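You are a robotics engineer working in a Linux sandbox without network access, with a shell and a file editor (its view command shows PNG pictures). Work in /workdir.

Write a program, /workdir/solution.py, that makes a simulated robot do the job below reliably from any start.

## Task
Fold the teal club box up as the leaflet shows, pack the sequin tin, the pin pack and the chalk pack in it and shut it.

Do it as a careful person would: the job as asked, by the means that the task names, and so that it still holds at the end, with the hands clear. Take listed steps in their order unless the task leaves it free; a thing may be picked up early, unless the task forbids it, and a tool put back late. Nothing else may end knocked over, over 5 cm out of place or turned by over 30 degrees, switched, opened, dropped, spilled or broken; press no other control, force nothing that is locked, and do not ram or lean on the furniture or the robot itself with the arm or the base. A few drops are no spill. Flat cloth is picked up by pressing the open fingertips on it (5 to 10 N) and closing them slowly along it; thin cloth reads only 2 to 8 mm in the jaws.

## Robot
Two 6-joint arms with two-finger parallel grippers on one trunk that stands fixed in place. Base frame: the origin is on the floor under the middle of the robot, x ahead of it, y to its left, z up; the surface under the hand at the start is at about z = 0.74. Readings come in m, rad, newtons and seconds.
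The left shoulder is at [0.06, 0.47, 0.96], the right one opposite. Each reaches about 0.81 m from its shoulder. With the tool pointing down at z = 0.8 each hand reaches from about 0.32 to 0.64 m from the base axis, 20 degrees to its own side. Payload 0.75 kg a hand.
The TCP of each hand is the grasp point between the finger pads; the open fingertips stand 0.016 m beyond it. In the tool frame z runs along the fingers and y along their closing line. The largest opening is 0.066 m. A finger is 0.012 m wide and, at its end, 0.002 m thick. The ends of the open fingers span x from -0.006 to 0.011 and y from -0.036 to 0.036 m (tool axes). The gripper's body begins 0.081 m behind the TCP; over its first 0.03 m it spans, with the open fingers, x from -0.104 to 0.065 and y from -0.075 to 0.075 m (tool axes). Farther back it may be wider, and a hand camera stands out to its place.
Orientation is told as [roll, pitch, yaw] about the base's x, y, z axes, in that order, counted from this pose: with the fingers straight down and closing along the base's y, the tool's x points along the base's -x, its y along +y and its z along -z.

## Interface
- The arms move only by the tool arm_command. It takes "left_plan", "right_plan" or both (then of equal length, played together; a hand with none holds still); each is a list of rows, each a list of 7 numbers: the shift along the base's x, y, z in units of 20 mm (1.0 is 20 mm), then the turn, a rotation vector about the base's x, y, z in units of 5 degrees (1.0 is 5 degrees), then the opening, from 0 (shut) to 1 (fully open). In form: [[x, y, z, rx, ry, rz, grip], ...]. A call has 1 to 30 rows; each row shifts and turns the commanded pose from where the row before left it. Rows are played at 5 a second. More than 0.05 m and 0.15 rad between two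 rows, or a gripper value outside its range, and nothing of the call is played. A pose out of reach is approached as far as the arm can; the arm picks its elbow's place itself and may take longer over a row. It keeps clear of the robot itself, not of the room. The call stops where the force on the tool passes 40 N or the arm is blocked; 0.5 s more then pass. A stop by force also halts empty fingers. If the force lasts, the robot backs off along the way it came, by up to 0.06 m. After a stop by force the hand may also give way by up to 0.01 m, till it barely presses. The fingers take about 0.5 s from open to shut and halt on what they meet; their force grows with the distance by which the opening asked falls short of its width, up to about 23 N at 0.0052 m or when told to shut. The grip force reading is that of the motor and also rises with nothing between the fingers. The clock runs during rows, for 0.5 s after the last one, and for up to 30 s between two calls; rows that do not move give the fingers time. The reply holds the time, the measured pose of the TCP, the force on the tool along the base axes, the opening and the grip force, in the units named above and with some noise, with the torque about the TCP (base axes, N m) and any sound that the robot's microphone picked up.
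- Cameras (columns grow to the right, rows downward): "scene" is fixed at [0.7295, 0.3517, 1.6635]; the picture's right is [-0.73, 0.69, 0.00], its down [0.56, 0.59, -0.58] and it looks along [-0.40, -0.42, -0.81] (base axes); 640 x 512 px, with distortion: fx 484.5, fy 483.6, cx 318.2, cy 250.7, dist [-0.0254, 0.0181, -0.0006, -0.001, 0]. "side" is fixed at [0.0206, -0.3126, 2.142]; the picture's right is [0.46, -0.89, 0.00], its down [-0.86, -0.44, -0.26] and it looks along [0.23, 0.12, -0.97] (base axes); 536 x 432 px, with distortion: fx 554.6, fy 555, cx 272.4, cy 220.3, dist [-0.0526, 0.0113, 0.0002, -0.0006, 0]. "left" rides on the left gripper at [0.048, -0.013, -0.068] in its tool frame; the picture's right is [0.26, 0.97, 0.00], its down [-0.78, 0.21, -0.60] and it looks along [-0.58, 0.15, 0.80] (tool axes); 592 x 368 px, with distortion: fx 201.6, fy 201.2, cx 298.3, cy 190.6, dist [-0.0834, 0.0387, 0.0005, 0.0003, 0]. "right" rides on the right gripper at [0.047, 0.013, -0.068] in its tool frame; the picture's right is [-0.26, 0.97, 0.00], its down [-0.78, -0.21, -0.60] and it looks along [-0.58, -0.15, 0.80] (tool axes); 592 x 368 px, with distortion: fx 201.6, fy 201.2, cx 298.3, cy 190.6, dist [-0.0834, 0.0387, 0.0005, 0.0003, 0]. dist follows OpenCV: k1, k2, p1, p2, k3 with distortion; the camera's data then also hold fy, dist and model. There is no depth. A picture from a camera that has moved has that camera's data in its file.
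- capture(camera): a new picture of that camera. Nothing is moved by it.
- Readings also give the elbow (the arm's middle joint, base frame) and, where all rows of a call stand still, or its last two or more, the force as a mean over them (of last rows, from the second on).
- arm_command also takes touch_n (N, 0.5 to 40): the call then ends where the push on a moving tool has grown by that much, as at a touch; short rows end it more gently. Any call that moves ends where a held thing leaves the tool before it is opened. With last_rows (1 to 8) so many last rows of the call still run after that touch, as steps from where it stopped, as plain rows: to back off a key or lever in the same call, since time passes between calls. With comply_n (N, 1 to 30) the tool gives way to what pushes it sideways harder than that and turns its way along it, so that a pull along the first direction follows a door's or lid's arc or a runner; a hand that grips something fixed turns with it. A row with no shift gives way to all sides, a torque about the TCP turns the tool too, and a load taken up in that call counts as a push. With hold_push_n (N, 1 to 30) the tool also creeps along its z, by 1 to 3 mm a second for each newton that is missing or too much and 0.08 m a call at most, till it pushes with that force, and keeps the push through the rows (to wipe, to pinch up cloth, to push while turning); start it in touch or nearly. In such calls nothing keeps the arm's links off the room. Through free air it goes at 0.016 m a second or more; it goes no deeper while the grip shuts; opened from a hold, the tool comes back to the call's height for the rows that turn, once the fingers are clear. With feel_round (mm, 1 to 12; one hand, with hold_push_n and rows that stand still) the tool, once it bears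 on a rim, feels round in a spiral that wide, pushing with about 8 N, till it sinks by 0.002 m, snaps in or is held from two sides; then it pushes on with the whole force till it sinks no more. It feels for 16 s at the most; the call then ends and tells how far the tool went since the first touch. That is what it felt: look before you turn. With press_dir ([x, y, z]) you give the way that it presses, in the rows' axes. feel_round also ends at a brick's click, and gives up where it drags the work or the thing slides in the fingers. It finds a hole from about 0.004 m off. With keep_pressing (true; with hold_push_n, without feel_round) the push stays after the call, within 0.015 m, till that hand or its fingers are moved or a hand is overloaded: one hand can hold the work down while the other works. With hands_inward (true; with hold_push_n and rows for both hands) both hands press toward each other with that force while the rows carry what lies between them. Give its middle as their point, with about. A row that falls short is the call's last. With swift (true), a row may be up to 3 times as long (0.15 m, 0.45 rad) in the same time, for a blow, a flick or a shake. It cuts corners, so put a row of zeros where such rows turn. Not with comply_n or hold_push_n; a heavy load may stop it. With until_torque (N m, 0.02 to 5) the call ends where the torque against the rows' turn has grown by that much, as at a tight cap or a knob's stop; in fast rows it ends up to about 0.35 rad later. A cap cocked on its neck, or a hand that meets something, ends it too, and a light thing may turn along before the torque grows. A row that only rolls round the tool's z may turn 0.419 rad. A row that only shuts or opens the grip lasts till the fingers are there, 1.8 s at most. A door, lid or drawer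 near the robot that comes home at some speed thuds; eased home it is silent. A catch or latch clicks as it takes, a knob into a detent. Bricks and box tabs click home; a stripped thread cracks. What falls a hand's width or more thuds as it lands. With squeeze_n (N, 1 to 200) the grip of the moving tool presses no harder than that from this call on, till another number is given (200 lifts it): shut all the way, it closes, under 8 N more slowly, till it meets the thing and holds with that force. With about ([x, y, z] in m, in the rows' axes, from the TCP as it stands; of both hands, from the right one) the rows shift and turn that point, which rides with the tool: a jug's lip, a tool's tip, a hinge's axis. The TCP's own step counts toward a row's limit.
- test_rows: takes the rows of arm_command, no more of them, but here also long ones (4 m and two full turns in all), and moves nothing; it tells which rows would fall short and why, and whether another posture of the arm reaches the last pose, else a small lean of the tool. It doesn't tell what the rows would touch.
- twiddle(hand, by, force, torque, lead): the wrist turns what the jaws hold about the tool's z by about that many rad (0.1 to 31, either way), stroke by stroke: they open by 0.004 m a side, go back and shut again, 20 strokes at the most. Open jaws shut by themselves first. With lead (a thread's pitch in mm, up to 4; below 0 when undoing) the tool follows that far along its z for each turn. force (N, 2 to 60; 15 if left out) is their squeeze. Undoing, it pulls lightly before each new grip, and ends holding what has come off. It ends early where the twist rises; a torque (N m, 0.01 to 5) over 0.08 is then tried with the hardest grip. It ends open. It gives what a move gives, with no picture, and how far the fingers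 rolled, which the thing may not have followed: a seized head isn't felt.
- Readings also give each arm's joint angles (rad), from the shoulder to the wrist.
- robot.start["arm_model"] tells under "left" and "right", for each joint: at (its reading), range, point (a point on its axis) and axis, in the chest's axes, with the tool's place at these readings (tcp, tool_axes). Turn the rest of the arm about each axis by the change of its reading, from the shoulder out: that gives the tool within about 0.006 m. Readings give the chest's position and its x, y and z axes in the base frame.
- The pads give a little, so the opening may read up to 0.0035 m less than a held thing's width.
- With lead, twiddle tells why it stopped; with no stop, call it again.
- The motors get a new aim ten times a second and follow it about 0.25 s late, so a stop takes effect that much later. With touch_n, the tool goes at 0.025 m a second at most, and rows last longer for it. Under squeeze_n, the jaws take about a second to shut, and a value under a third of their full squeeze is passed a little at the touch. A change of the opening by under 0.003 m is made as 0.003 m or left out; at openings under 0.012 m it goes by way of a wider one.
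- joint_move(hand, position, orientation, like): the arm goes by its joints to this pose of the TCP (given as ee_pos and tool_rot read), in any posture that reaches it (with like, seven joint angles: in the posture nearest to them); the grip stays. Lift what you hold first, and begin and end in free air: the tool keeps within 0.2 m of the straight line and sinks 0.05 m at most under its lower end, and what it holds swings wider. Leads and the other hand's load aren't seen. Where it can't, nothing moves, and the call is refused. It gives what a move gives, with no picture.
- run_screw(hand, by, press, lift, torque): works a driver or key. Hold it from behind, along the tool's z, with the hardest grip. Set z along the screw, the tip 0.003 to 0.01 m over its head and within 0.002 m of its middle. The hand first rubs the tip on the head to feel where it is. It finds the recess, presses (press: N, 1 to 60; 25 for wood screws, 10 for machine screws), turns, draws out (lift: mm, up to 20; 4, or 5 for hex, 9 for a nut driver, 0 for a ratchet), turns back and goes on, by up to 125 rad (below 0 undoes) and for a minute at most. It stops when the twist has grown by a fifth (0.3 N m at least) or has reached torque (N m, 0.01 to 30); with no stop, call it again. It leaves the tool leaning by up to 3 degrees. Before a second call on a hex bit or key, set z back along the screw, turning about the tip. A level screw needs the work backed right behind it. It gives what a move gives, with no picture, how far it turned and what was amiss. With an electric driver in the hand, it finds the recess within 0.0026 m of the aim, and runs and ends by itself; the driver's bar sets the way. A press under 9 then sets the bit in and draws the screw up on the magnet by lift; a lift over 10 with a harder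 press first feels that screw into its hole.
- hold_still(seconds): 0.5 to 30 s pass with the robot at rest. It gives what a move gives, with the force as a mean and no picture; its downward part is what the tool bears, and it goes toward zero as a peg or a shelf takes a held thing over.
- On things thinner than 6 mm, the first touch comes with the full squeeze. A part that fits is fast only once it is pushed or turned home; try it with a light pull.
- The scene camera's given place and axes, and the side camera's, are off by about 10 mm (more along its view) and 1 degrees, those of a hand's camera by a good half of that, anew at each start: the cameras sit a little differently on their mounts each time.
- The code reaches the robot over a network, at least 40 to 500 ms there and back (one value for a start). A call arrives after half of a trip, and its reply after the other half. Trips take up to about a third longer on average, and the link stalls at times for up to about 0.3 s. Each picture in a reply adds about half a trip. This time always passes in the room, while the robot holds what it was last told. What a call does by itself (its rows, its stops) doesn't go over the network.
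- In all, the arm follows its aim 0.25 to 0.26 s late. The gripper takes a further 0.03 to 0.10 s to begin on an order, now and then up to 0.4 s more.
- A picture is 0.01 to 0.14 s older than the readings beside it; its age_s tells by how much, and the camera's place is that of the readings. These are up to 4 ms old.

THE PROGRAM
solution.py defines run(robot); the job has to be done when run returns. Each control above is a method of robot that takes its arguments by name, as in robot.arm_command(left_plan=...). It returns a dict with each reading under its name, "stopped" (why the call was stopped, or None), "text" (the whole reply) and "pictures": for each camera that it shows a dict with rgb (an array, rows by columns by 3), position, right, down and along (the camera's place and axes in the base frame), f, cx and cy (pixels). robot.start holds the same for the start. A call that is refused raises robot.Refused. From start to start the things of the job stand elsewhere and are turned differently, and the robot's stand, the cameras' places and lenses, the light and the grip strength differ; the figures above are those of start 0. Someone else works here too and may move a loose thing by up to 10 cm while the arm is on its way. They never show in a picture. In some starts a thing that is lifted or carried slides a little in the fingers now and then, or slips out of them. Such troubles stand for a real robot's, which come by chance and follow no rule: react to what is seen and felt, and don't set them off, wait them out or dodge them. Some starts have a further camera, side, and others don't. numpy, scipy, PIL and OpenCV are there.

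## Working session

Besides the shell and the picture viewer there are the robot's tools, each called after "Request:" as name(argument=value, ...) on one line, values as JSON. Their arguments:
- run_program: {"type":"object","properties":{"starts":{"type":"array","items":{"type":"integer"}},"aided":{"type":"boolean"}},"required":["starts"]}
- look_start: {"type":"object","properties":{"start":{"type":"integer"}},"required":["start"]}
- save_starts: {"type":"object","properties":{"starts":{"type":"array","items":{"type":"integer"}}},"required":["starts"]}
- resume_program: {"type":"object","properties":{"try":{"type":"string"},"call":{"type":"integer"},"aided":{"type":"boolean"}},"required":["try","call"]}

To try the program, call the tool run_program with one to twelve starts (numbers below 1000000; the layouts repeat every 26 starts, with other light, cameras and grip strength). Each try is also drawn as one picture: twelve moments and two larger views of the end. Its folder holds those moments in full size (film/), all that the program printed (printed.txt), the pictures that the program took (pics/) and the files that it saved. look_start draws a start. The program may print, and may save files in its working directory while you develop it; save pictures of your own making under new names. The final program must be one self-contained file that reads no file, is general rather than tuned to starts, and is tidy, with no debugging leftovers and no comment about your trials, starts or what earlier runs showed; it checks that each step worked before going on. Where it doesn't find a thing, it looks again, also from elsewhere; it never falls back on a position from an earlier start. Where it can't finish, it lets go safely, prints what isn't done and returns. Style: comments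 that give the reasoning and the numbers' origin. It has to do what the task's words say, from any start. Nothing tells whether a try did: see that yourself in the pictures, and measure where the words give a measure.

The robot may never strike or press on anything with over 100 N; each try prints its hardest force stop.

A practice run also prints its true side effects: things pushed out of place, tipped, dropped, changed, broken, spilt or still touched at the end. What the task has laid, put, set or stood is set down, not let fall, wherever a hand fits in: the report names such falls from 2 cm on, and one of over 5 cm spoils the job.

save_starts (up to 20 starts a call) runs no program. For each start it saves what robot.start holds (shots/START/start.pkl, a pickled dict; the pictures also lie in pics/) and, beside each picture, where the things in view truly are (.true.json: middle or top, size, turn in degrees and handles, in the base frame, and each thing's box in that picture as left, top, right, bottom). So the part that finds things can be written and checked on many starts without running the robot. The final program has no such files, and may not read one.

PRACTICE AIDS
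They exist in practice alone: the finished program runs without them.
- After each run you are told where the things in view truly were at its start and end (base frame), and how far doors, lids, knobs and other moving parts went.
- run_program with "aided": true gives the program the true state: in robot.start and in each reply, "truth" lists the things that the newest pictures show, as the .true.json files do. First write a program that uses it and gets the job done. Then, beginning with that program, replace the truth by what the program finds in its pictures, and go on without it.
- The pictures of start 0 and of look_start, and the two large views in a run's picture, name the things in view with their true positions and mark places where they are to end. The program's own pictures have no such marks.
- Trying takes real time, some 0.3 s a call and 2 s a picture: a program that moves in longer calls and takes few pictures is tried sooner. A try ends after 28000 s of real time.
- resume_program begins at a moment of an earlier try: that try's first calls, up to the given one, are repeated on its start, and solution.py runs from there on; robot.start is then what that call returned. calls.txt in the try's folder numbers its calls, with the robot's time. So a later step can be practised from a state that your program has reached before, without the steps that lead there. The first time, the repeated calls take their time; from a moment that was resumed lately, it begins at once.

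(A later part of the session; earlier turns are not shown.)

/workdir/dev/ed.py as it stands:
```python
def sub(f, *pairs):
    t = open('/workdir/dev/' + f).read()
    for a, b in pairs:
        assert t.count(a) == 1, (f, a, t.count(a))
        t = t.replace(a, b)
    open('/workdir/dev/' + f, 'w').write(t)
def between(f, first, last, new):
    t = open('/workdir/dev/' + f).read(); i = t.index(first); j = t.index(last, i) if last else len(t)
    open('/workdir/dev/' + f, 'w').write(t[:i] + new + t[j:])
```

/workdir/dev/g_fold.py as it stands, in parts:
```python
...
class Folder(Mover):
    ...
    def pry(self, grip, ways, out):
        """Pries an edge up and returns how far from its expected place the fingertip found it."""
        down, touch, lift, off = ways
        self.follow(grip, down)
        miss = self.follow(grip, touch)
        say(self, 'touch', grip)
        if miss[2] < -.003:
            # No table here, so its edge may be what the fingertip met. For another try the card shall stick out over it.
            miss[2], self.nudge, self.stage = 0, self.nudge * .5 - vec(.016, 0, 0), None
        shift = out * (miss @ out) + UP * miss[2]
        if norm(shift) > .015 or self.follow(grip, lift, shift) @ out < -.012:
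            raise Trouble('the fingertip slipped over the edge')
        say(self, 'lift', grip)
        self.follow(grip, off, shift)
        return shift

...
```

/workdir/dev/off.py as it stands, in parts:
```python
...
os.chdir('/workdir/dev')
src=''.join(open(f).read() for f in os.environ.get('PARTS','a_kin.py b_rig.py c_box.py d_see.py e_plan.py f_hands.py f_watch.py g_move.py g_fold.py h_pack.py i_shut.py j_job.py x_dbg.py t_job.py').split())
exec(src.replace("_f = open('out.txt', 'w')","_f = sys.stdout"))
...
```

```bash
cd /workdir/dev; python3 - <<'EOF'
from ed import *
sub('g_fold.py',("""        if miss[2] < -.003:
            # No table here, so its edge may be what the fingertip met. For another try the card shall stick out over it.
""","""        if miss[2] < -.003 or miss @ out > .005:
            # No table here, or a stop well short of the card: the fingertip may have met the table's edge. For another
            # try the card shall stick out over that.
"""))
EOF
cat fin.py; python3 fin.py; python3 lint.py ../solution.py; wc ../solution.py; awk '{ if (length($0)>132) print FILENAME": "FNR": "length($0) }' ../solution.py; grep -n -i -E "log\(|say\(|mark\(|DEBUG|truth|open\(|pickle|keep\(self|trial|start [0-9]" ../solution.py; sed -n 1,420p ../solution.py
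```

```text
"""Builds the clean solution.py from the parts."""
import re, subprocess, sys
parts = 'a_kin b_rig c_box d_see e_plan f_hands f_watch g_move g_fold h_pack i_shut j_job'.split()
text = ''.join(open(f'/workdir/dev/{p}.py').read() for p in parts)
debug = re.compile(r'^\s*\[?(log|say|keep|mark|looked|noticed|stopped)\(|# DEBUG')
out = '\n'.join(l for l in text.split('\n') if not debug.search(l))
open(sys.argv[1] if len(sys.argv) > 1 else '/workdir/solution.py', 'w').write(out)
unused run 2324
  2337  15865 124596 ../solution.py
../solution.py: 1722: 138
692:    def keep(self, which):
801:        trial = box.changed(dict(zip(keys, values)))
802:        return np.concatenate([edges.misses(trial) for edges in matches])
834:        for crease, trials in TOGETHER.items():
836:                box = box.changed(max([{name: box.state[name] for name in trials[0]}, *trials], key=merit))
"""Folds the teal club box from its flat blank, packs the three things in it and shuts it.

The arms are soft and their readings are some degrees off, so the program first calibrates them and their cameras on
the blank's outline. From then on it keeps a model of the box (its pose and the angle of each crease), plans every
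stroke on that model, and matches the model to new pictures afterwards; a step that has not worked is done again.
Card springs back by about two fifths of a fold, so each panel is bent that much further than it is to stand. One hand
works while the other one holds the box to the table.

Lengths are in m, except those on the blank, which are in mm. Crease angles are in degrees from flat.
"""
from contextlib import suppress
from functools import cached_property
from itertools import product

import cv2
import numpy as np
from scipy.ndimage import map_coordinates
from scipy.spatial import ConvexHull
from scipy.spatial.distance import cdist
from scipy.spatial.transform import Rotation

rad, deg, norm = np.radians, np.degrees, np.linalg.norm
MM = 1e-3
UP, ZERO = np.array([0., 0., 1.]), np.zeros(3)
TABLE = 0.74


def vec(*values):
    return np.array(values, float)


def unit(v):
    return v / (norm(v, axis=-1, keepdims=True) + 1e-12)


def spin(rotation_vector):
    return Rotation.from_rotvec(rotation_vector).as_matrix()


def turn_between(first, second):
    """The rotation vector, in base axes, that takes the first orientation to the second."""
    return Rotation.from_matrix(second @ np.swapaxes(first, -1, -2)).as_rotvec()


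def about(axis, angle):
    """Rotation matrices about the coordinate axis 0, 1 or 2, for an array of angles."""
    i, j = (axis + 1) % 3, (axis + 2) % 3
    matrix = np.zeros(np.shape(angle) + (3, 3))
    matrix[..., axis, axis] = 1
    matrix[..., i, i] = matrix[..., j, j] = np.cos(angle)
    matrix[..., j, i] = np.sin(angle)
    matrix[..., i, j] = -np.sin(angle)
    return matrix


def steps(first, last, step):
    """Evenly spaced values from first to last, both included, at most step apart."""
    return np.linspace(first, last, int(np.ceil(np.abs(np.subtract(last, first)).max() / step - 1e-9)) + 1)


def tool_axes(pointing, closing):
    """Tool orientation with the fingers along pointing and the jaws' line nearest to closing."""
    z = unit(pointing)
    y = unit(closing - z * (z @ closing))
    return np.column_stack([np.cross(y, z), y, z])


def level(azimuth):
    return vec(np.cos(rad(azimuth)), np.sin(rad(azimuth)), 0)


def leaning(heading, tilt):
    """The direction that is tilt degrees off straight down, toward the level direction heading."""
    return unit(heading * vec(1, 1, 0)) * np.sin(rad(tilt)) - UP * np.cos(rad(tilt))


# ---------------------------------------------------------------- the arms

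# Link lengths and joint ranges as robot.start["arm_model"] gives them.
UPPER_ARM, ELBOW_OFFSET, FOREARM, TOOL = np.hypot(.3, .06), np.arctan2(.06, .3), .3, .1997
JOINT_LOW = vec(-3.054, -1.815, .035, -3.054, -1.833, -3.054)
JOINT_HIGH = vec(3.054, 1.2217, 3.107, 3.054, 2.199, 3.054)
FLANGE = np.array([[0, 0, 1.], [0, 1, 0], [-1, 0, 0]])
DOWN = np.diag([-1., 1, -1])
FULL_OPENING = .0659
FINGERTIP = vec(.0025, 0, .016)
TIP_HALF = vec(.0066, .0023)
# A finger's corners at its tip and 36 mm behind it, from the tip of its pad.
FINGER_CORNERS = np.array([[x, y, z] for xs, ys, z in (((-6.6, 6.6), (0, 2), 0), ((-17.5, 12.5), (0, 16), -36))
                           for x in xs for y in ys]) * MM

# The servos: stiffness (N m / rad), the band in which friction holds a joint (rad),
# and the sag for each N m of the arm's own weight (rad).
STIFFNESS = vec(74, 220, 245, 62, 88, 12)
DEAD_BAND = rad([.22, .15, .33, .12, .1, .33])
LOAD_BAND = rad([0, .09, 0, 0, 0, 0])
SAG = rad([0, .14, .15, .6, .5, 0])

# The gripper as balls (x, y, z, radius; mm, tool axes). A finger's y counts from its pad.
FINGER_BALLS = np.array([[2, 2, 11, 4], [2, 4, 0, 7], [1, 8, -18, 11], [-9, 13, -40, 13], [12, 13, -40, 13],
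                         [-13, 15, -60, 16], [16, 15, -58, 17]]) * MM
BODY_BALLS = np.array([[-2, y, -88, 21] for y in (-58, -29, 0, 29, 58)]
                      + [[-5, 0, -117, 31], [0, 0, -160, 32], [0, 0, -200, 30], [53, 0, -84, 22],
                         [-50, 0, -123, 15], [-87, -9, -116, 29], [-87, 9, -116, 29]]) * MM
LINK_SHARES = np.linspace(.15, 1, 7)[:, None]
BALL_RADII = np.r_[FINGER_BALLS[:, 3], FINGER_BALLS[:, 3], BODY_BALLS[:, 3], [.03] * 7, [.04] * 7]
FINGERS, TIPS = np.arange(len(BALL_RADII)) < 2 * len(FINGER_BALLS), BALL_RADII < .012


class Chain:
    """Kinematics of one arm. The left arm is the right one's mirror image. All work on arrays of poses."""

    def __init__(self, name):
        self.name = name
        self.mirror = vec(1, -1 if name == 'left' else 1, 1)
        self.shoulder = vec(.06, -.47, .96) * self.mirror

    def links(self, q):
        """Elbow, wrist, TCP and tool axes for the joint angles q."""
        q = np.moveaxis(np.asarray(q), -1, 0)
        waist = about(2, q[0])
        elbow = (waist @ about(1, q[1] + ELBOW_OFFSET))[..., 2] * UPPER_ARM
        axes = waist @ about(1, q[1] + q[2] - np.pi / 2)
        wrist = elbow + axes[..., 0] * FOREARM
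        axes = axes @ about(0, q[3]) @ about(1, q[4]) @ about(0, q[5]) @ FLANGE
        places = [p * self.mirror + self.shoulder for p in (elbow, wrist, wrist + axes[..., 2] * TOOL)]
        return *places, axes * np.outer(self.mirror, self.mirror)

    def pose(self, q):
        return self.links(q)[2:]

    def point(self, q, on_tool=FINGERTIP):
        place, axes = self.pose(q)
        return place + (axes @ np.asarray(on_tool)[..., None])[..., 0]

    def solve(self, place, axes):
        """Joint angles with the elbow up and the wrist bent down; a pose beyond reach gives a straight elbow."""
        axes = axes * np.outer(self.mirror, self.mirror)
        x, y, z = np.moveaxis((place - self.shoulder) * self.mirror - axes[..., 2] * TOOL, -1, 0)
        span = np.clip(np.sqrt(x * x + y * y + z * z), .02, UPPER_ARM + FOREARM - 1e-9)
        q0 = np.arctan2(y, x)
        q1 = (np.arctan2(np.hypot(x, y), z) - ELBOW_OFFSET
              - np.arccos((UPPER_ARM ** 2 + span ** 2 - FOREARM ** 2) / (2 * UPPER_ARM * span)))
        q2 = ELBOW_OFFSET + np.arccos((span ** 2 - UPPER_ARM ** 2 - FOREARM ** 2) / (2 * UPPER_ARM * FOREARM))
        m = np.swapaxes(about(2, q0) @ about(1, q1 + q2 - np.pi / 2), -1, -2) @ axes @ FLANGE.T
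        return np.stack([q0, q1, q2, np.arctan2(m[..., 1, 0], -m[..., 2, 0]), np.arccos(np.clip(m[..., 0, 0], -1, 1)),
                         np.arctan2(m[..., 0, 1], m[..., 0, 2])], -1)

    def torques(self, q, force, on_tool=FINGERTIP):
        """Joint torques with which a point of the tool pushes with that force."""
        here = self.point(q, on_tool)
        return np.stack([np.sum((self.point(q + nudge, on_tool) - here) * force, -1) / 1e-6
                         for nudge in np.eye(6) * 1e-6], -1)

    def weight(self, q):
        """The torques that the arm's own weight puts on the joints; its three links have 0.8, 0.7 and 0.9 kg."""
        def energy(angles):
            elbow, wrist, _, axes = self.links(angles)
            return 9.81 * ((.8 * .7 + .7 * .45) * elbow + (.7 * .55 + .9) * wrist + .9 * .11 * axes[..., 2])[..., 2]
        return np.stack([(energy(q) - energy(q + nudge)) / 1e-6 for nudge in np.eye(6) * 1e-6], -1)

    def balls(self, q, opening):
        """Centres of the balls that stand for the arm, in the order of BALL_RADII."""
        elbow, wrist, place, axes = (a[..., None, :] if a.ndim == np.ndim(q) else a for a in self.links(q))
        finger = FINGER_BALLS[:, :3] + np.asarray(opening)[..., None, None] * vec(0, .5, 0)
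        hand = [place + part @ np.swapaxes(axes, -1, -2) for part in (finger, finger * vec(1, -1, 1), BODY_BALLS[:, :3])]
        return np.concatenate(hand + [wrist + LINK_SHARES * (elbow - wrist),
                                      elbow + LINK_SHARES * (self.shoulder - elbow)], -2)


def joint_room(q):
    """The least room (rad) to a joint's limit, to the straight elbow or to the straight wrist, where control is poor."""
    low = np.maximum(JOINT_LOW, [-9, -9, ELBOW_OFFSET + .17, -2.2, .15, -9])
    high = np.minimum(JOINT_HIGH, [9, 9, 9, 2.2, 9, 9])
    return np.minimum(q - low, high - q).min(-1)


class Trouble(Exception):
    """A step could not be done; the text tells which."""


class OutOfReach(Trouble):
    """The box lies where the hands cannot work on it."""


class Path:
    """What one arm does row by row: its true joint angles, the torques it exerts there, and the jaws' opening."""

    def __init__(self, q, opening, torque=0.):
        self.q = np.atleast_2d(q)
        self.opening = np.broadcast_to(opening, len(self.q))
        self.torque = np.broadcast_to(torque, self.q.shape)

    def __len__(self):
        return len(self.q)

    def __add__(self, other):
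        return Path(np.r_[self.q, other.q], np.r_[self.opening, other.opening], np.r_[self.torque, other.torque])

    def __getitem__(self, rows):
        return Path(self.q[rows], self.opening[rows], self.torque[rows])

    def held(self, rows):
        """The same with its last row kept up for so many more."""
        return self[np.minimum(np.arange(len(self) + rows), len(self) - 1)]


def pad(finger, opening):
    """The tip of the finger on the tool's +y (1) or -y side (-1), or the point between the tips (0)."""
    return FINGERTIP + np.multiply.outer(np.multiply(finger, opening), vec(0, .5, 0))


def camera_axes(picture):
    """A camera's right, down and along, made exactly square again after their rounding."""
    left, _, right = np.linalg.svd(np.column_stack([picture['right'], picture['down'], picture['along']]))
    return left @ right


class Arm(Chain):
    """One arm with what is known of its errors. Its q is the true posture; its aim is in the readings' terms."""

    def __init__(self, name, reading):
        super().__init__(name)
        self.zero = np.zeros(6)       # true joint angles less the readings
        self.mount = np.zeros(6)      # the hand camera's true place and turn less the given ones, in tool axes
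        self.read(reading)
        picture = reading['pictures'][name]
        self.camera = (vec(*picture['position']) - self.read_place) @ self.read_axes, self.read_axes.T @ camera_axes(picture)
        self.load = None              # points on what the jaws carry, in tool axes
        self.aim = self.read_place, DOWN
        self.aim_doubt = vec(1, 0)    # how much of the next miss is put down to the aim's place and to its turn
        self.goal = Path(self.q, FULL_OPENING)
        self.heading = np.zeros(6)    # the way each joint last went, against its friction
        self.trim = np.zeros(6)

    def read(self, reading):
        self.read_place = vec(*reading[self.name + '_ee_pos'])
        self.read_axes = Rotation.from_euler('xyz', reading[self.name + '_tool_rot']).as_matrix() @ DOWN
        self.opening = reading[self.name + '_opening']
        self.force = vec(*reading[self.name + '_force'])

    @property
    def q(self):
        return self.solve(self.read_place, self.read_axes) + self.zero

    def postures(self, points, axes, opening, finger=0):
        """Joint angles at which a fingertip has its lowest corner at the points."""
        corner = np.abs(axes[..., 2, :2]) @ TIP_HALF[:, None] * UP
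        return self.solve(points + corner - (axes @ pad(finger, opening)[..., None])[..., 0], axes)

    def trace(self, points, axes, opening, force=ZERO, finger=0):
        """The path on which a fingertip passes the points and pushes with that force."""
        points = np.atleast_2d(points)
        q = self.postures(points, np.broadcast_to(axes, (len(points), 3, 3)), opening, finger)
        return Path(q, opening, self.torques(q, force, pad(finger, opening)))

    def tip(self, finger=0):
        """Where a fingertip's lowest corner is now."""
        return self.point(self.q, pad(finger, self.opening)) - np.abs(self.pose(self.q)[1][2, :2]) @ TIP_HALF * UP

    def rows(self, path):
        """The rows of arm_command for a path. Each joint is aimed past its goal by its sag, its friction and the
        twist that the wanted torque takes."""
        aims = []
        for q, change, torque, weight in zip(path.q, np.diff(np.r_[self.goal.q, path.q], axis=0), path.torque,
                                             self.weight(path.q)):
            # In a joint that stands still the friction fades, and the lead against it would turn into a push.
            fading = .3 if torque.any() and np.abs(change).max() < 1e-5 else 1
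            self.heading = np.clip(self.heading * fading + change / rad(.08), -1, 1)
            aims.append(q + torque / STIFFNESS + self.heading * (DEAD_BAND + LOAD_BAND * np.abs(weight)) - SAG * weight)
        places, axes = self.pose(aims - self.zero + self.trim)
        places, axes = np.r_[[self.aim[0]], places], np.r_[[self.aim[1]], axes]
        self.aim, self.goal = (places[-1], axes[-1]), path[-1:]
        return np.c_[np.diff(places, axis=0) / .02, deg(turn_between(axes[:-1], axes[1:])) / 5,
                     np.clip(path.opening / FULL_OPENING, 0, 1) * (self.load is None)]

    def learn_aim(self):
        """The true aim is not told at the start or after a stop. A miss in free air shows how far off ours is."""
        (place, axes), (goal, goal_axes) = self.pose(self.q), self.pose(self.goal.q[-1])
        self.aim = (self.aim[0] + self.aim_doubt[0] * (place - goal),
                    spin(self.aim_doubt[1] * turn_between(goal_axes, axes)) @ self.aim[1])
        self.aim_doubt = np.maximum(self.aim_doubt / (1 + self.aim_doubt), .08)


class Rig:
    """Both arms."""
    clicks = 0      # as many as the microphone has heard

    def __init__(self, robot):
        self.robot = robot
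        self.reply = robot.start
        self.arms = {name: Arm(name, robot.start) for name in ('left', 'right')}

    def other(self, arm):
        return self.arms['left' if arm.name == 'right' else 'right']

    def take(self, reply):
        self.reply = reply
        self.clicks += sum(line.count('click') for line in reply['text'].splitlines() if line.startswith('heard'))
        for arm in self.arms.values():
            arm.read(reply)

    def command(self, plans, **options):
        """Sends the arms' rows and tells whether all of them were played."""
        try:
            self.take(self.robot.arm_command(**{arm.name + '_plan': rows for arm, rows in plans.items()}, **options))
        except self.robot.Refused:
            return False
        return not self.reply['stopped'] and 'out of reach' not in self.reply['text']

    def play(self, paths):
        """Plays the arms' paths together and tells whether they ran to their end."""
        length = max(map(len, paths.values()))
        plans = {arm: arm.rows(path.held(length - len(path))) for arm, path in paths.items()}
        # A row may go 0.05 m and 0.15 rad, which is 2.5 and 1.72 in its units; longer ones are split.
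        parts = np.ceil(np.max([np.maximum(norm(p[:, :3], axis=1) / 2.45, norm(p[:, 3:6], axis=1) / 1.68)
                                for p in plans.values()] + [np.ones(length)], axis=0)).astype(int)
        plans = {arm: np.repeat(np.c_[p[:, :6] / parts[:, None], p[:, 6]], parts, axis=0) for arm, p in plans.items()}
        for first in range(0, parts.sum(), 30):
            if not self.command({arm: plan[first:first + 30].tolist() for arm, plan in plans.items()}):
                for arm in self.arms.values():
                    arm.aim, arm.aim_doubt = (arm.read_place, arm.read_axes), vec(1, 1)
                    arm.goal = Path(arm.q, arm.goal.opening)
                return False
        return True

    def jaws(self, arm, opening, **options):
        """Opens or shuts the jaws with the arm at rest."""
        row = [0] * 6 + [min(opening / FULL_OPENING, 1)]
        self.command({arm: [row, row]}, **options)
        arm.goal = Path(arm.goal.q, opening, arm.goal.torque)

    def settle(self, arm, within=.6 * MM, tries=3):
        """Brings an arm that is in free air onto its goal."""
        for _ in range(tries):
            miss = arm.goal.q[-1] - arm.q
            if norm(arm.point(arm.goal.q[-1]) - arm.point(arm.q)) < within:
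                break
            # A joint that has to turn back must cross its dead band first.
            back = (np.abs(miss) > rad(.06)) & (miss * arm.heading < 0)
            arm.heading = np.where(back, np.sign(miss), arm.heading)
            arm.trim = arm.trim + np.where(back, -.3, .8) * miss
            self.play({arm: arm.goal})


def swing(first, last, opening, pace=1.):
    """The path straight through joint space; at pace 1 a row turns no joint by more than 0.09 rad, the wrist's roll by
    0.14 rad."""
    rows = np.ceil((np.abs(last - first) / vec(.08, .08, .09, .14, .12, .14)).max() / pace) + 1
    share = np.arange(1, rows + 1)[:, None] / rows
    return Path(first + (last - first) * share, opening)


# ---------------------------------------------------------------- the box

CARD = 3 * MM


def mirrored(outline):
    return [(-x, y) for x, y in outline[::-1]]


def symmetric(half):
    return half + mirrored(half)


# The flat blank in mm, measured from pictures: x to its right, y toward the lid, the origin in the base's middle.
# Each panel has its parent, a point on its crease, the direction away from the crease, and its outline.
PANELS = {
    'base': (None, (0, 0), (0, 1), symmetric([(86.5, -81.6), (86.5, 81.6)])),
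    'front': ('base', (0, -81.6), (0, -1), symmetric([(85, -129.6), (85, -81.6)])),
    'top': ('front', (0, -129.6), (0, -1), symmetric([(83, -136.4), (83, -129.6)])),
    'inner': ('top', (0, -136.4), (0, -1), symmetric([(30, -182.5), (32, -185), (63, -185), (65, -182.5),
                                                      (81.5, -182.5), (81.5, -136.4)])),
    'back': ('base', (0, 81.6), (0, 1), symmetric([(85, 81.6), (85, 129.6)])),
    'lid': ('back', (0, 129.6), (0, 1), symmetric([(82, 129.6), (82, 282.5)])),
    'flap': ('lid', (0, 282.5), (0, 1), symmetric([(77, 282.5), (65, 322)])),
    'right side': ('base', (86.5, 0), (1, 0), [(86.5, -78.3), (134.5, -78.3), (134.5, 78.3), (86.5, 78.3)]),
    'right front ear': ('right side', (88.5, -78.3), (0, -1),
                        [(88.5, -78.3), (88.5, -137), (122.5, -137), (133, -118), (133, -78.3)]),
    'right back ear': ('right side', (88.5, 78.3), (0, 1),
                       [(88.5, 78.3), (133, 78.3), (133, 113), (122.5, 132), (88.5, 132)]),
    'right wing': ('lid', (82, 0), (1, 0),
                   [(82, 132.5), (91, 140), (101, 150), (112, 162), (121, 177), (121, 261), (82, 276.5)]),
}
PANELS.update({name.replace('right', 'left'): (parent.replace('right', 'left'), (-crease[0], crease[1]),
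                                               (-away[0], away[1]), mirrored(outline))
               for name, (parent, crease, away, outline) in PANELS.items() if 'right' in name})
OUTLINES = {name: np.array(panel[3]) * MM for name, panel in PANELS.items()}
RANGES = {name: (-64, 124) if 'ear' in name else (0, 108 if name == 'inner' else 96) for name in PANELS}
HULLS = {name: (sides[:, :2], -sides[:, 2]) for name, outline in OUTLINES.items() for sides in [ConvexHull(outline).equations]}


def folded(axes, shift, name, angle):
    """A frame (rotation and shift) turned by that angle about a panel's crease."""
    _, crease, away, _ = PANELS[name]
    fold = about(1, -away[0] * rad(angle)) if away[0] else about(0, away[1] * rad(angle))
    crease = vec(*crease, 0) * MM
    return axes @ fold, shift + axes @ (crease - fold @ crease)


class Box:
    """Where the box is (x, y of the base's middle, yaw in degrees), how far each crease is folded (degrees), and how far
    it is rocked back: at 0 its base lies on the table, at 1 its back wall, and at 2 its lid."""

    def __init__(self, state):
        self.state = {name: 0. for name in [*PANELS, 'rocked']} | state
        self.axes = about(2, rad(self.state['yaw']))
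        self.middle = vec(self.state['x'], self.state['y'], TABLE + CARD / 2)
        self.pose, self.rocked = vec(*self.middle[:2], self.state['yaw']), self.state['rocked']
        self.frames = {'base': (self.axes, self.middle)}
        for name, share in ('lid', self.rocked - 1), ('back', min(self.rocked, 1)):
            if share > 0:
                self.frames['base'] = folded(*self.frames['base'], name, -self.state[name] * share)

    def changed(self, changes):
        return Box(self.state | changes)

    def rocked_to(self, rocked):
        return self.changed({'rocked': rocked})
```

```bash
sed -n 420,545p /workdir/solution.py; echo ......; sed -n 1720,1724p /workdir/solution.py
```

```text
        return self.changed({'rocked': rocked})

    def rests(self):
        """The ways it can lie by itself. Tray and lid weigh about the same, so with the back wall half up there are two."""
        return [self.rocked_to(rocked) for rocked in ((0, 1) if 5 < self.state['back'] < 60 else (0,))]

    def change_to(self, pose):
        change = pose - self.pose
        return vec(*change[:2], (change[2] + 180) % 360 - 180)

    def frame(self, name):
        """Rotation and shift that take a panel from its place in the flat blank to the base frame."""
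        if name not in self.frames:
            self.frames[name] = folded(*self.frame(PANELS[name][0]), name, self.state[name])
        return self.frames[name]

    @cached_property
    def stacks(self):
        """All panels' rotations and all their shifts."""
        return [np.array(stack) for stack in zip(*map(self.frame, PANELS))]

    def at(self, name, x, y, z=0):
        """The point of a panel at x, y of the flat blank, z off the card's middle toward its inner face (mm)."""
        axes, shift = self.frame(name)
        return shift + axes @ vec(x, y, z) * MM

    def away(self, name):
        return self.frame(name)[0] @ vec(*PANELS[name][2], 0)

    def inward(self, name):
        return self.frame(name)[0][:, 2]

    def corners(self, name):
        axes, shift = self.frame(name)
        return OUTLINES[name] @ axes[:, :2].T + shift

    def solids(self):
        return [np.r_[self.corners(name) + self.inward(name) * CARD / 2, self.corners(name) - self.inward(name) * CARD / 2]
                for name in PANELS]

    def depth(self, eye, points):
        """Where the rays from the eye first meet the card, as a share of their way to the points."""
        least = np.full(len(points), np.inf)
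        for name, (normals, limits) in HULLS.items():
            axes, shift = self.frame(name)
            start, rays = (eye - shift) @ axes, (points - eye) @ axes
            for face in CARD / 2, -CARD / 2:
                share = (face - start[2]) / (rays[:, 2] + 1e-12)
                inside = ((start[:2] + rays[:, :2] * share[:, None]) @ normals.T < limits).all(1)
                least = np.where(inside & (share > 0), np.minimum(least, share), least)
        return least

    @cached_property
    def top(self):
        return max(self.corners(name)[:, 2].max() for name in PANELS) + CARD / 2

    def distance(self, points, names=PANELS):
        """Distance from the points to the nearest panel, each taken as the rectangle round it."""
        least = np.inf
        for name in names:
            axes, shift = self.frame(name)
            local = (points - shift) @ axes
            inside = np.clip(local, [*OUTLINES[name].min(0), -CARD / 2], [*OUTLINES[name].max(0), CARD / 2])
            least = np.minimum(least, norm(local - inside, axis=-1))
        return least


def lid_turn(box):
    return box.state['back'] + box.state['lid']


# The things to pack, in the task's order, with their length, width and height in mm.
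SIZES = {'sequin tin': (50, 50, 20), 'pin pack': (62, 42, 20), 'chalk pack': (70, 36, 19)}


class Item:
    """One of the things to pack, lying flat at a pose (x, y, yaw in degrees) on a floor of that height."""

    def __init__(self, name, pose, floor=TABLE):
        self.name, self.pose, self.floor = name, vec(*pose), floor
        self.size = vec(*SIZES[name]) * MM
        self.round = self.size[0] == self.size[1]
        self.axes = about(2, rad(pose[2]))
        self.middle = vec(*pose[:2], floor + self.size[2] / 2)

    def corners(self):
        """Points round its lower rim, then the same round its upper rim."""
        ring = [level(angle)[:2] for angle in range(0, 360, 15)] if self.round else [(1, 1), (-1, 1), (-1, -1), (1, -1)]
        return np.array([(x, y, z) for z in (-1, 1) for x, y in ring]) * self.size / 2 @ self.axes.T + self.middle

    def top_rim(self):
        return np.split(self.corners(), 2)[1]

    def distance(self, points):
        x, y, z = np.moveaxis(np.abs((points - self.middle) @ self.axes), -1, 0)
        local = np.stack([np.hypot(x, y), 0 * y, z] if self.round else [x, y, z], -1)
        return norm(np.maximum(local - self.size / 2, 0), axis=-1)

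    def offset(self, other):
        """How far another pose of it is from this one, at its worst corner."""
        turn = 0 if self.round else (other.pose[2] - self.pose[2] + 90) % 180 - 90
        return norm(other.middle - self.middle) + abs(rad(turn)) * self.size[0] / 2


# ---------------------------------------------------------------- seeing

# Pictures are laid flat on a map of the table top: rows along x, columns along y.
CELL, MAP_CORNER, MAP_SHAPE = .002, vec(.05, -.76), (400, 700)
MAP_POINTS = np.dstack([np.moveaxis(np.indices(MAP_SHAPE), 0, -1) * CELL + MAP_CORNER, np.full(MAP_SHAPE, TABLE)])
TEAL = .15      # (green - red) / (green + red) is about 0.4 on the card, lit or shaded, and below 0 on the wood
LINE = 20       # by so much at least a cut rim is redder than the card beside it
WOOD = vec(1.18, 1, .74)    # the table's red, green and blue to an average camera; the colour limits hold for that one


class View:
    """A picture and where it was taken from."""

    def __init__(self, picture, arms, carrier=None):
        self.focus, self.centre = vec(picture['f'], picture.get('fy', picture['f'])), vec(picture['cx'], picture['cy'])
        self.lens = vec(*picture.get('dist', [0] * 5))
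        self.place, self.axes, self.carrier = vec(*picture['position']), camera_axes(picture), carrier
        if carrier:
            tool = self.axes @ carrier.camera[1].T
            self.reading = carrier.solve(self.place - tool @ carrier.camera[0], tool)
            self.correct(carrier.zero, carrier.mount)
        self.rgb = self.balanced(cv2.GaussianBlur(np.float32(picture['rgb']), (0, 0), .6))
......
    def turn_on(way, bent, push):
        point = bent.at(wall, *spot)
        way.to(point, -crease_force(bent, 'back', point) * push, box=bent, turn=turn_between(box.frame('base')[0], bent.frame('base')[0]))

    spot = PANELS[wall][2][0] * 112, y
```

```bash
cd /workdir/dev; cat e_plan.py f_hands.py
```

```text
# ---------------------------------------------------------------- planning the moves

PLATE_FRONT, PLATE_TOP = .185, .835
UPPER_ARM_BALLS = np.arange(len(BALL_RADII)) >= len(BALL_RADII) - len(LINK_SHARES)


def plate_gap(balls):
    x, _, z = np.moveaxis(balls, -1, 0)
    return np.where(UPPER_ARM_BALLS, 1, np.hypot(np.maximum(x - PLATE_FRONT, 0), np.maximum(z - PLATE_TOP, 0))) - BALL_RADII


def bench_gap(balls):
    """Each ball's distance from the table, which the fingers may touch, and from the robot's plate."""
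    return np.minimum(np.where(FINGERS, 1, balls[..., 2] - TABLE - BALL_RADII), plate_gap(balls))


class Room:
    """The bounds of the work place: the leaflet's leaning stand ahead, a wall to the right, and a studio light with its
    kit to the far left. They are drawn tight, so they are waived over any spot where an item has been seen lying free."""

    def __init__(self):
        self.free_spots = []

    def distance(self, points):
        x, y, z = np.moveaxis(points, -1, 0)
        leaflet = np.maximum((.60 - x) * .87 + (z - TABLE) * .5, np.abs(y + .12) - .30)
        least = np.min([leaflet, y + .62, np.max([.42 - x, .40 - y, z - .98], axis=0)], axis=0)
        for spot in self.free_spots:
            least = np.maximum(least, .095 - norm(points[..., :2] - spot, axis=-1))
        return least


class StandingPanels:
    """Those panels of the box that stick up, as a thing that even the fingertips have to keep clear of."""

    def __init__(self, box):
        self.box, self.names = box, [name for name in PANELS if box.corners(name)[:, 2].max() > TABLE + .02]

    def distance(self, points):
        return np.minimum(self.box.distance(points, self.names), np.ones(points.shape[:-1]))


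def box_gap(balls, box):
    """Each ball's distance from the box; for those well above it, their height over it will do."""
    gap = balls[..., 2] - box.top
    near = gap - BALL_RADII < .06
    gap[near] = box.distance(balls[near])
    return gap - BALL_RADII


def thing_gap(balls, things):
    return np.min([np.ones(balls.shape[:-1])] + [thing.distance(balls) - BALL_RADII for thing in things], axis=0)


def arm_gap(postures, swept):
    """For each of an arm's postures, given as balls, the least distance from all that the other arm sweeps."""
    radii = np.resize(BALL_RADII, swept.size // 3)
    gaps = (cdist(postures.reshape(-1, 3), swept.reshape(-1, 3)) - radii).min(1)
    return (gaps.reshape(postures.shape[:-1]) - BALL_RADII).min(-1)


class Way:
    """Row by row: where a fingertip is, its push, the jaws' opening, how far the hand has turned (a rotation vector),
    and the box as it should then stand."""

    def __init__(self, box, point, opening=0., force=ZERO, turn=ZERO):
        self.columns = [box], [point], [opening], [force], [turn]
        self.boxes, self.points, self.openings, self.forces, self.turns = self.columns

    def to(self, point=None, force=None, opening=None, box=None, turn=None, step=.012, rows=1):
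        """Goes on evenly to these values, in so many rows at least; what isn't given stays."""
        if point is not None:
            rows = max(rows, int(np.ceil(norm(point - self.points[-1]) / step)))
        for values, last in zip(self.columns[1:], (point, opening, force, turn)):
            values.extend(np.linspace(values[-1], values[-1] if last is None else last, rows + 1)[1:])
        self.boxes.extend([box or self.boxes[-1]] * rows)
        return self

    def by(self, shift, **others):
        return self.to(self.points[-1] + shift, **others)

    def onward(self):
        """A new way that begins where this one ends."""
        return Way(*(values[-1] for values in self.columns))

    def piece(self, first, rows):
        piece = self.onward()
        for part, values in zip(piece.columns, self.columns):
            part[:] = values[first:first + rows + 1]
        return piece

    def pieces(self, rows):
        return [self.piece(first, rows) for first in range(0, len(self.points) - 1, rows)]

    def samples(self):
        """The ends and a row for about every 25 mm or 15 degrees."""
        moves = norm(np.diff(self.points, axis=0), axis=1) / .025 + norm(np.diff(self.turns, axis=0), axis=1) / rad(15)
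        rows = {*np.unique(np.r_[0, np.cumsum(moves)] // 1, return_index=True)[1], len(moves)}
        return [tuple(values[row] for values in self.columns) for row in sorted(rows)]


class Grip:
    """How a hand follows its ways: the tool's axes and which finger leads (see pad). The merit ranks the choices."""

    def __init__(self, arm, axes, finger=0, bias=0.):
        self.arm, self.axes, self.finger, self.bias = arm, axes, finger, bias
        self.ways, self.swept, self.merit = [], None, bias

    def path(self, way, shift=ZERO):
        return self.arm.trace(np.array(way.points) + shift, spin(np.array(way.turns)) @ self.axes, np.array(way.openings),
                              np.array(way.forces), self.finger)

    def tip(self):
        return self.arm.tip(self.finger)


def pad_grips(arm, outward, tilt, leans=(0,)):
    """Grips whose outer finger has its pad toward -outward and is tilted to reach under; they may lean sideways."""
    upright = tool_axes(leaning(-outward, tilt), outward)
    return [Grip(arm, upright @ about(1, rad(lean)) * vec(finger, finger, 1), finger, -abs(lean) * .008)
            for lean in leans for finger in (1, -1)]


def wall_grips(arm, across, leans):
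    """Grips that take an upright wall between the jaws, leaning along it."""
    return [Grip(arm, tool_axes(leaning(np.cross(across, UP), lean), across * way), 0, -abs(lean) * .008)
            for lean in leans for way in (1, -1)]


def tip_grips(arm, point, tilts):
    """Grips for the shut fingers' tip at any roll, leaning more or less away from the shoulder."""
    away = deg(np.arctan2(*(point - arm.shoulder)[1::-1]))
    return [Grip(arm, tool_axes(leaning(level(away + turn), tilt), level(away + turn + 90)) @ about(2, rad(roll)), 0,
                 (tilts[0] - tilt) * .008)
            for tilt in tilts for turn in (range(-75, 76, 25) if tilt else [0]) for roll in range(0, 360, 45)]


def rated(grips, ways, things, bare=FINGERS, meanwhile=()):
    """Those grips of one arm that can follow the ways. Ample room adds 1 to the merit, the least allowed adds 0.
    The balls marked as bare may touch the box. At the ways' end the hand also keeps clear of the boxes in meanwhile."""
    arm, samples = grips[0].arm, [sample for way in ways for sample in way.samples()]
    axes, fingers = np.array([grip.axes for grip in grips]), np.array([grip.finger for grip in grips])
    postures = np.array([arm.postures(point, spin(turn) @ axes, opening, fingers) for _, point, opening, _, turn in samples])
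    ease = np.minimum(joint_room(postures).min(0) / .25, 1)
    able, swept = np.flatnonzero(ease > 0), []
    if not able.size:
        return []
    ease, fingers = ease[able], fingers[able]
    for (box, _, opening, force, _), q in zip(samples, postures[:, able]):
        balls = arm.balls(q, opening)
        gap = np.minimum(bench_gap(balls) - .004, np.where(bare, 1, box_gap(balls, box) - .002))
        ease = np.min([ease, gap.min(-1) / .02, thing_gap(balls, things).min(-1) / .01], axis=0)
        if norm(force) > 5:
            # The robot refuses an aim that meets its own body, even where the hand never gets that far.
            aim = q + arm.torques(q, force, pad(fingers, opening)) / STIFFNESS
            swept.append(arm.balls(aim, opening))
            ease = np.min([ease, joint_room(aim) / .2, plate_gap(swept[-1]).min(-1) / .012], axis=0)
        swept.append(balls)
    for box in meanwhile:
        ease = np.minimum(ease, np.where(bare, 1, box_gap(balls, box) - .002).min(-1) / .02)
    for index, room, balls in zip(able, ease, np.swapaxes(swept, 0, 1)):
        grips[index].ways, grips[index].swept, grips[index].merit = ways, balls, grips[index].bias + room
    return [grips[index] for index in able[ease > 0]]


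def best(grips, what):
    if not grips:
        raise Trouble(f'no hand reaches {what}')
    return max(grips, key=lambda grip: grip.merit)


def crowding(gap):
    """The merit that two hands lose by coming closer to each other than 40 mm."""
    return min(0, (gap - .04) / .02) if gap > .012 else -np.inf


def best_pair(workers, holders, fit=lambda worker, holder: 0):
    """The working and the holding grip that have most merit together and keep clear of each other."""
    most, found = -np.inf, None
    for worker in sorted(workers, key=lambda grip: -grip.merit):
        merits = [(worker.merit + holder.merit + fit(worker, holder), holder) for holder in holders
                  if holder.arm is not worker.arm]
        merits.sort(key=lambda entry: -entry[0])
        for first in range(0, len(merits), 50):
            batch = [(merit, holder) for merit, holder in merits[first:first + 50] if merit > most]
            if not batch:
                break
            gaps = arm_gap(np.array([holder.swept[-2:] for _, holder in batch]), worker.swept).min(-1)
            for (merit, holder), gap in zip(batch, gaps):
                if merit + crowding(gap) > most:
                    most, found = merit + crowding(gap), (worker, holder)
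    log('pair', len(workers), len(holders), round(most, 2), *([found[0].arm.name, round(found[0].merit, 2), round(found[1].merit, 2), arm_gap(found[1].swept[-1], found[0].swept) * 1000] if found else []))
    if not found:
        raise OutOfReach('the hands cannot both reach the box')
    return found


# ---------------------------------------------------------------- the hands at work

HOLD = 22           # N on the card: the table's friction then takes most of the other hand's push
SLIDE = 14          # N on the card for sliding it
ANY_SQUEEZE = 200   # lifts the limit on the grip
TABLE_FRICTION = .44
TILTS = 15, 28, 40  # degrees; a fingertip that leans further skids when it presses


def pressed(box, panel):
    """The box as it lies with that panel pressed to the table."""
    return box.rocked_to({'back': 1, 'lid': 2}.get(panel, 0) * (lid_turn(box) > 3))


def holding_way(box, spot):
    """A fingertip's way down onto a spot. If the spot's panel is raised, the light box rocks over till it lies on the table;
    the fingertip follows that arc, so as not to shove the box."""
    last, normal = pressed(box, spot[0]), box.inward(spot[0])
    if last.at(*spot)[2] > TABLE + .007:
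        return None
    first = box.at(*spot, 1.5) if last.rocked != box.rocked else vec(*box.at(*spot)[:2], TABLE + CARD)
    way = Way(box, first + normal * np.interp(first[2] - TABLE, [.01, .04], [.07, .04])).to(first + normal * .004, step=.015)
    for rocked in steps(box.rocked, last.rocked, .1)[1:]:
        point = box.rocked_to(rocked).at(*spot, 1.5)
        if norm(point - way.points[-1]) > .003 and point[2] < way.points[-1][2]:
            way.to(point, box=box.rocked_to(rocked))
    return way.to(vec(*last.at(*spot)[:2], TABLE + CARD), box=last).to(force=-UP * HOLD, rows=3)


class Hands(Rig):
    """Both arms with what is known of the things on the table."""

    def __init__(self, robot):
        super().__init__(robot)
        self.box = None
        self.twin = None    # the box in the other way that it may lie, till it has been looked at
        self.room, self.items = Room(), {}
        self.holds = {}     # for a hand that presses on the box: its grip

    def obstacles(self, but=None):
        return [self.room] + [item for name, item in self.items.items() if name != but and item.floor == TABLE]

    def clearance(self, arm, path):
        """Row by row, how far a path keeps from everything else."""
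        balls, other = arm.balls(path.q, path.opening), self.other(arm)
        gaps = [bench_gap(balls), thing_gap(balls, self.obstacles()), balls[..., 2] - TABLE - BALL_RADII]
        gaps += [box_gap(balls, box) for box in (self.box, self.twin) if box]
        gap = np.minimum(np.min(gaps, axis=(0, 2)), arm_gap(balls, other.balls(other.q, other.opening)) - .01)
        if arm.load is not None:
            points = arm.point(path.q[:, None], arm.load)
            for distance in [thing.distance(points) for thing in [self.box, *self.obstacles()]] + [points[..., 2] - TABLE]:
                gap = np.minimum(gap, distance.min(1))
        return gap

    def home(self, arm):
        """High and to the hand's own side, out of the other hand's and the cameras' way."""
        return arm.postures(vec(.33, -.40, .93) * arm.mirror, DOWN, 0)

    def route(self, arm, goal, opening, attempt):
        """The shortest of some ways round that keeps 25 mm from everything, or else as far as its two ends do.
        Each further attempt does without the shortest third of them, so as not to meet the same thing again."""
        def raised(q, rise, back):
            place, axes = arm.pose(q)
            return arm.solve(place + UP * rise + unit((arm.shoulder - place) * vec(1, 1, 0)) * back, axes)

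        start, home = arm.goal.q[-1], self.home(arm)
        detours = [[[]] + [[via] for via in (raised(q, rise, back) for rise in (.04, .09, .15, .21) for back in (0, .06))
                           if joint_room(via) > -.1] for q in (start, goal)]
        routes = [[start, *out, *middle, *back, goal] for out in detours[0] for back in detours[1] for middle in ([], [home])]
        paths = sorted((sum((swing(a, b, opening) for a, b in zip(r[1:], r[2:])), swing(r[0], r[1], opening))
                        for r in routes), key=len)[len(routes) * attempt // 3:]
        wanted = min(.025, self.clearance(arm, Path([start, goal], opening)).min() - .002)
        gaps = []
        for path in paths:
            gaps.append(self.clearance(arm, path).min())
            if gaps[-1] >= wanted:
                return path
        log('tight route', arm.name, max(gaps) * 1e3, wanted * 1e3)
        if max(gaps) < min(.004, wanted - .01):
            raise Trouble(f'the {arm.name} arm has no free way')
        return paths[np.argmax(gaps)]

    def go(self, arm, goal, opening):
        """Takes an arm through free air to a posture."""
        arm.trim = np.zeros(6)
        for attempt in range(3):
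            if self.play({arm: self.route(arm, goal, opening, attempt)}):
                return arm.learn_aim()
        raise Trouble(f'the {arm.name} arm was stopped on its way')

    def park(self, *arms):
        for arm in arms or self.arms.values():
            self.let_go(arm)
            if np.abs(arm.goal.q[-1] - self.home(arm)).max() > .01:
                self.go(arm, self.home(arm), arm.goal.opening[-1])

    def approach(self, grip):
        """Brings the hand to the start of its first way; the other hand makes room if it has to."""
        first, other = grip.path(grip.ways[0])[:1], self.other(grip.arm)
        if other not in self.holds and arm_gap(other.balls(other.q, other.opening), grip.swept) < .05:
            self.park(other)
        self.go(grip.arm, first.q[0], first.opening[0])

    def follow(self, grip, way, shift=ZERO):
        """Follows a way and returns how far from its end the fingertip is left. A hand that presses down pushes back."""
        paths = {grip.arm: grip.path(way, shift)[1:]}
        for arm, hold in self.holds.items():
            if hold and arm is not grip.arm:
                forces = -UP * HOLD - np.array(way.forces[1:]) * vec(.5, .5, 0)
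                paths[arm] = Path(np.repeat(arm.goal.q, len(forces), 0), 0., arm.torques(arm.goal.q, forces))
        if not self.play(paths):
            if grip.arm.load is not None or 'left the tool' not in str(self.reply['stopped']):
                raise Trouble('a hand was stopped at its work')
            # Card that has brushed both fingers counts as a held thing, and its leaving stops the call; nothing is amiss.
            row = max(norm(np.array(way.points) + shift - grip.tip(), axis=1).argmin(), 1)
            if row < len(way.points) - 1:
                return self.follow(grip, way.piece(row, len(way.points)), shift)
        return grip.tip() - way.points[-1] - shift

    def holding_grips(self, spots, arms, meanwhile):
        """All grips with which a hand can press one of the spots (panel, x, y) of the box to the table."""
        found = []
        for arm, spot in product(arms, spots):
            way = holding_way(self.box, spot)
            if way:
                things = self.obstacles() + [StandingPanels(way.boxes[-1])]
                found += rated(tip_grips(arm, way.points[-1], TILTS), [way], things, TIPS, meanwhile)
        return found

    def let_go(self, *arms):
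        """Lifts a holding hand. If it has pressed the lid down it does so slowly, so that the box stays on its back wall.
        As that may fail, the other hand makes room first."""
        for arm in arms or self.arms.values():
            grip = self.holds.pop(arm, None)
            if grip:
                up = Way(self.box, arm.tip()).by(UP * .002)
                if self.box.rocked > 1:
                    self.park(self.other(arm))
                    self.box, self.twin = self.box.rests()[-1], self.box.rests()[0]
                    up.to(rows=3).by(UP * .012, step=.0015).by(UP * .09, step=.02)
                else:
                    up.by(UP * .066, step=.02)
                self.play({arm: grip.path(up)})

    def withdraw(self):
        """After a step has broken off, each working hand that is near something opens a little and backs out along its
        fingers. Then the box is let go."""
        for arm in self.arms.values():
            if not self.holds.get(arm):
                arm.load, opening = None, min(arm.opening + .012 * (arm.opening > .002), FULL_OPENING)
                self.jaws(arm, opening, squeeze_n=ANY_SQUEEZE)
                if self.clearance(arm, Path(arm.q, opening))[0] < .02:
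                    place, axes = arm.pose(arm.q)
                    out = place + steps(0, .07, .01)[:, None] * unit(UP * .5 - axes[:, 2])
                    self.play({arm: Path(arm.solve(out, np.broadcast_to(axes, (len(out), 3, 3))), opening)})
        self.let_go()
```

```bash
cd /workdir/dev; cat i_shut.py
```

```text
# ---------------------------------------------------------------- shutting

HALF_SHUT = 155     # degrees of the back wall's and the lid's creases together; the flap is then just over the front wall
SHUT = {'back': 89, 'lid': 93, 'flap': 86}


def closing_way(box):
    """The shut fingers push on the lid's outer face. The back wall turns first, till the back ears stop it; the push
    moves toward the hinge meanwhile, so that the wall is upright before the wings come down past those ears."""
    first, out, way = min(lid_turn(box), HALF_SHUT - 6), box.axes[:, 1], None
    for total in steps(first, HALF_SHUT, 3):
        back = np.interp(total, [first, max(118, first + 5)], [box.state['back'], 91])
        bent = box.changed({'back': back, 'lid': total - min(back, 90)})
        point = bent.at('lid', 0, 284 - np.interp(total, [22, 38, 50, 80, 118, 160], [12, 28, 30, 45, 85, 90]), -3.5)
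        if not way:
            way = Way(box, point + out * .05 + UP * np.interp(total, [90, 150], [.01, .05])).to(point + out * .01, step=.01)
        way.to(point, crease_force(bent, 'back' if back < 90 else 'lid', point), box=bent,
               turn=box.axes[:, 0] * rad(np.interp(total, [110, 180], [0, 5])))
    return way


def stopping_grips(arm, box, wall, things):
    """Grips whose open fingertips stand just off the front or the back wall, so that the box cannot slide that way."""
    sign, height = (1, 42) if wall == 'back' else (-1, 32)
    out, spot = box.axes[:, 1] * sign, box.at('base', 0, 85 * sign, height)
    way = Way(box, spot + out * .03 + UP * .06, FULL_OPENING).to(spot + out * .015).to(spot + out * .0045, step=.003).to(rows=2)
    return rated([Grip(arm, tool_axes(leaning(-out, tilt), box.axes[:, 0] * way_round), 0, -abs(tilt - 40) * .01)
                  for tilt in (20, 30, 40, 50) for way_round in (1, -1)], [way], things)


def tucking_ways(box):
    """The jaws straddle the lid's front corner, one fingertip on the lid and the leading one 28 mm down the flap.
    They take the lid over, push the flap in past upright, and lower it inside the front wall."""
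    out, span = box.axes[:, 1], .052

    def straddling(gape, flap, back):
        bent = box.changed({'back': back, 'lid': 180 - back - gape, 'flap': flap})
        point = bent.at('flap', 0, 310.5, -1.5)
        tilt = deg(np.arcsin((point - bent.at('lid', 0, 282.5, -1.5)) @ bent.inward('lid') / span)) - gape
        return bent, point, box.axes[:, 0] * rad(tilt - 15)

    gape, flap, back = 180 - lid_turn(box), box.state['flap'], box.state['back']
    bent, point, turn = straddling(gape, flap, back)
    point = point + bent.away('lid') * .006
    take = Way(box, point - out * .02 + UP * .06, span, turn=turn).to(point + UP * .012).to(point, step=.004)
    bent, point, turn = straddling(gape - 4, flap, back)
    take.to(point + bent.away('lid') * .004, -UP * 1.5, turn=turn, step=.004).to(rows=2)
    push = take.onward()
    for angles in np.linspace((gape - 4, flap, back), (20, 112, 87), 10):
        bent, point, turn = straddling(*angles)
        push.to(point, out * np.interp(angles[1] - flap, [0, 25], [1, 3]) - UP * 1.5, box=bent, turn=turn)
    lower = push.to(rows=2).onward()
    for gape in steps(20, 11.5, 1.5):
        bent, point, turn = straddling(gape, 112 - (20 - gape) * .7, 87)
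        lower.to(point, (out - UP) * 2.5, box=bent, turn=turn)
    return [take, push, lower]


def pressing_way(box, grip):
    """For the fingertip on the lid, after the tuck: the hand turns about it, which lifts the other one out of the box,
    and it presses the lid home."""
    last = grip.ways[-1]
    point = grip.arm.point(grip.path(last).q[-1], pad(-grip.finger, last.openings[-1]))
    way = Way(box, point, last.openings[-1], -UP * 2.5, last.turns[-1]).to(turn=box.axes[:, 0] * rad(-23), opening=.062, rows=8)
    way.to(vec(*point[:2], TABLE + .051), -UP * 6, step=.003).to(force=-UP * 13, rows=3).to(rows=3)
    return way.by(UP * .003, force=ZERO, rows=3).by(UP * .02, step=.004).by(UP * .06)


class Shutter(Packer):

    def set_stop(self, grip):
        self.approach(grip)
        self.follow(grip, grip.ways[0])
        self.holds[grip.arm] = None
        say(self, 'stop', grip)

    def close_lid(self):
        box, out, things = self.box, self.box.axes[:, 1], self.obstacles()
        sweep = closing_way(box)
        tuck = best(rated(pad_grips(self.front_hand, -out, 15), tucking_ways(sweep.boxes[-1])[:1], things), 'the flap')
        pushers = rated([Grip(self.lid_hand, tool_axes(leaning(-out, 50), box.axes[:, 0]) @ about(2, rad(roll)))
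                         for roll in range(0, 360, 90)], [sweep], things)
        for grip in pushers:
            grip.merit += crowding(arm_gap(grip.swept[-1], tuck.swept))
        pusher, stop = best_pair(pushers, stopping_grips(self.front_hand, box, 'front', things))
        self.set_stop(stop)
        self.approach(pusher)
        self.confirm(pusher.arm)
        for piece in sweep.pieces(12):
            self.follow(pusher, piece)
            say(self, 'sweep', pusher, ['back', 'lid', 'flap'])
            if norm(pusher.arm.force) > 18:
                raise Trouble('the lid jams')
        self.holds[pusher.arm], self.box = None, sweep.boxes[-1]
        self.follow(stop, stop.ways[0].onward().by(UP * .01 - out * .04).by(UP * .05 - out * .03))
        self.look({'back': 90, 'lid': 64, 'flap': box.state['flap']}, [stop.arm] * 2)

        box, out = self.box, self.box.axes[:, 1]
        if lid_turn(box) < HALF_SHUT - 14:
            raise Trouble('the lid has not come over')
        take, push, lower = ways = tucking_ways(box)
        tuck = best(rated(pad_grips(self.front_hand, -out, 15), ways, things), 'the flap')
        self.approach(tuck)
        self.follow(tuck, take)
        say(self, 'take', tuck)
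        self.holds[tuck.arm] = None
        self.follow(pusher, sweep.onward().by((UP + out) * .02, force=ZERO).by(out * .07 + UP * .02))
        stop = best(stopping_grips(self.lid_hand, box, 'back', things), 'the back wall')
        self.set_stop(stop)
        for way in push, lower:
            self.follow(tuck, way)
            say(self, 'tuck', tuck)
        self.follow(Grip(tuck.arm, tuck.axes, -tuck.finger), pressing_way(box, tuck))
        self.follow(stop, stop.ways[0].onward().by(out * .03).by(UP * .06))
        self.holds.clear()
        self.box = box.changed(SHUT)

    def press_lid(self):
        spot = self.box.at('lid', 0, 265, -1.5)
        way = Way(self.box, spot + UP * .06).to(spot + UP * .005).to(vec(*spot[:2], TABLE + .051), -UP * 6, step=.003)
        way.to(force=-UP * 16, rows=3).to(rows=3).by(UP * .003, force=ZERO, rows=3).by(UP * .06)
        grip = best([grip for arm in self.arms.values() for grip in rated(tip_grips(arm, spot, TILTS), [way], [])], 'the lid')
        self.approach(grip)
        self.confirm(grip.arm)
        self.follow(grip, way)

    def shut(self):
        def step():
            if lid_turn(self.box) > 167:
                return self.press_lid()
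            if lid_turn(self.box) < 25:
                self.raise_back()
            self.bring(self.stage_pose('shut'))
            self.close_lid()
        self.until(lambda: lid_turn(self.box) > 176.5, step, SHUT, 'the lid does not stay shut', 5)
```

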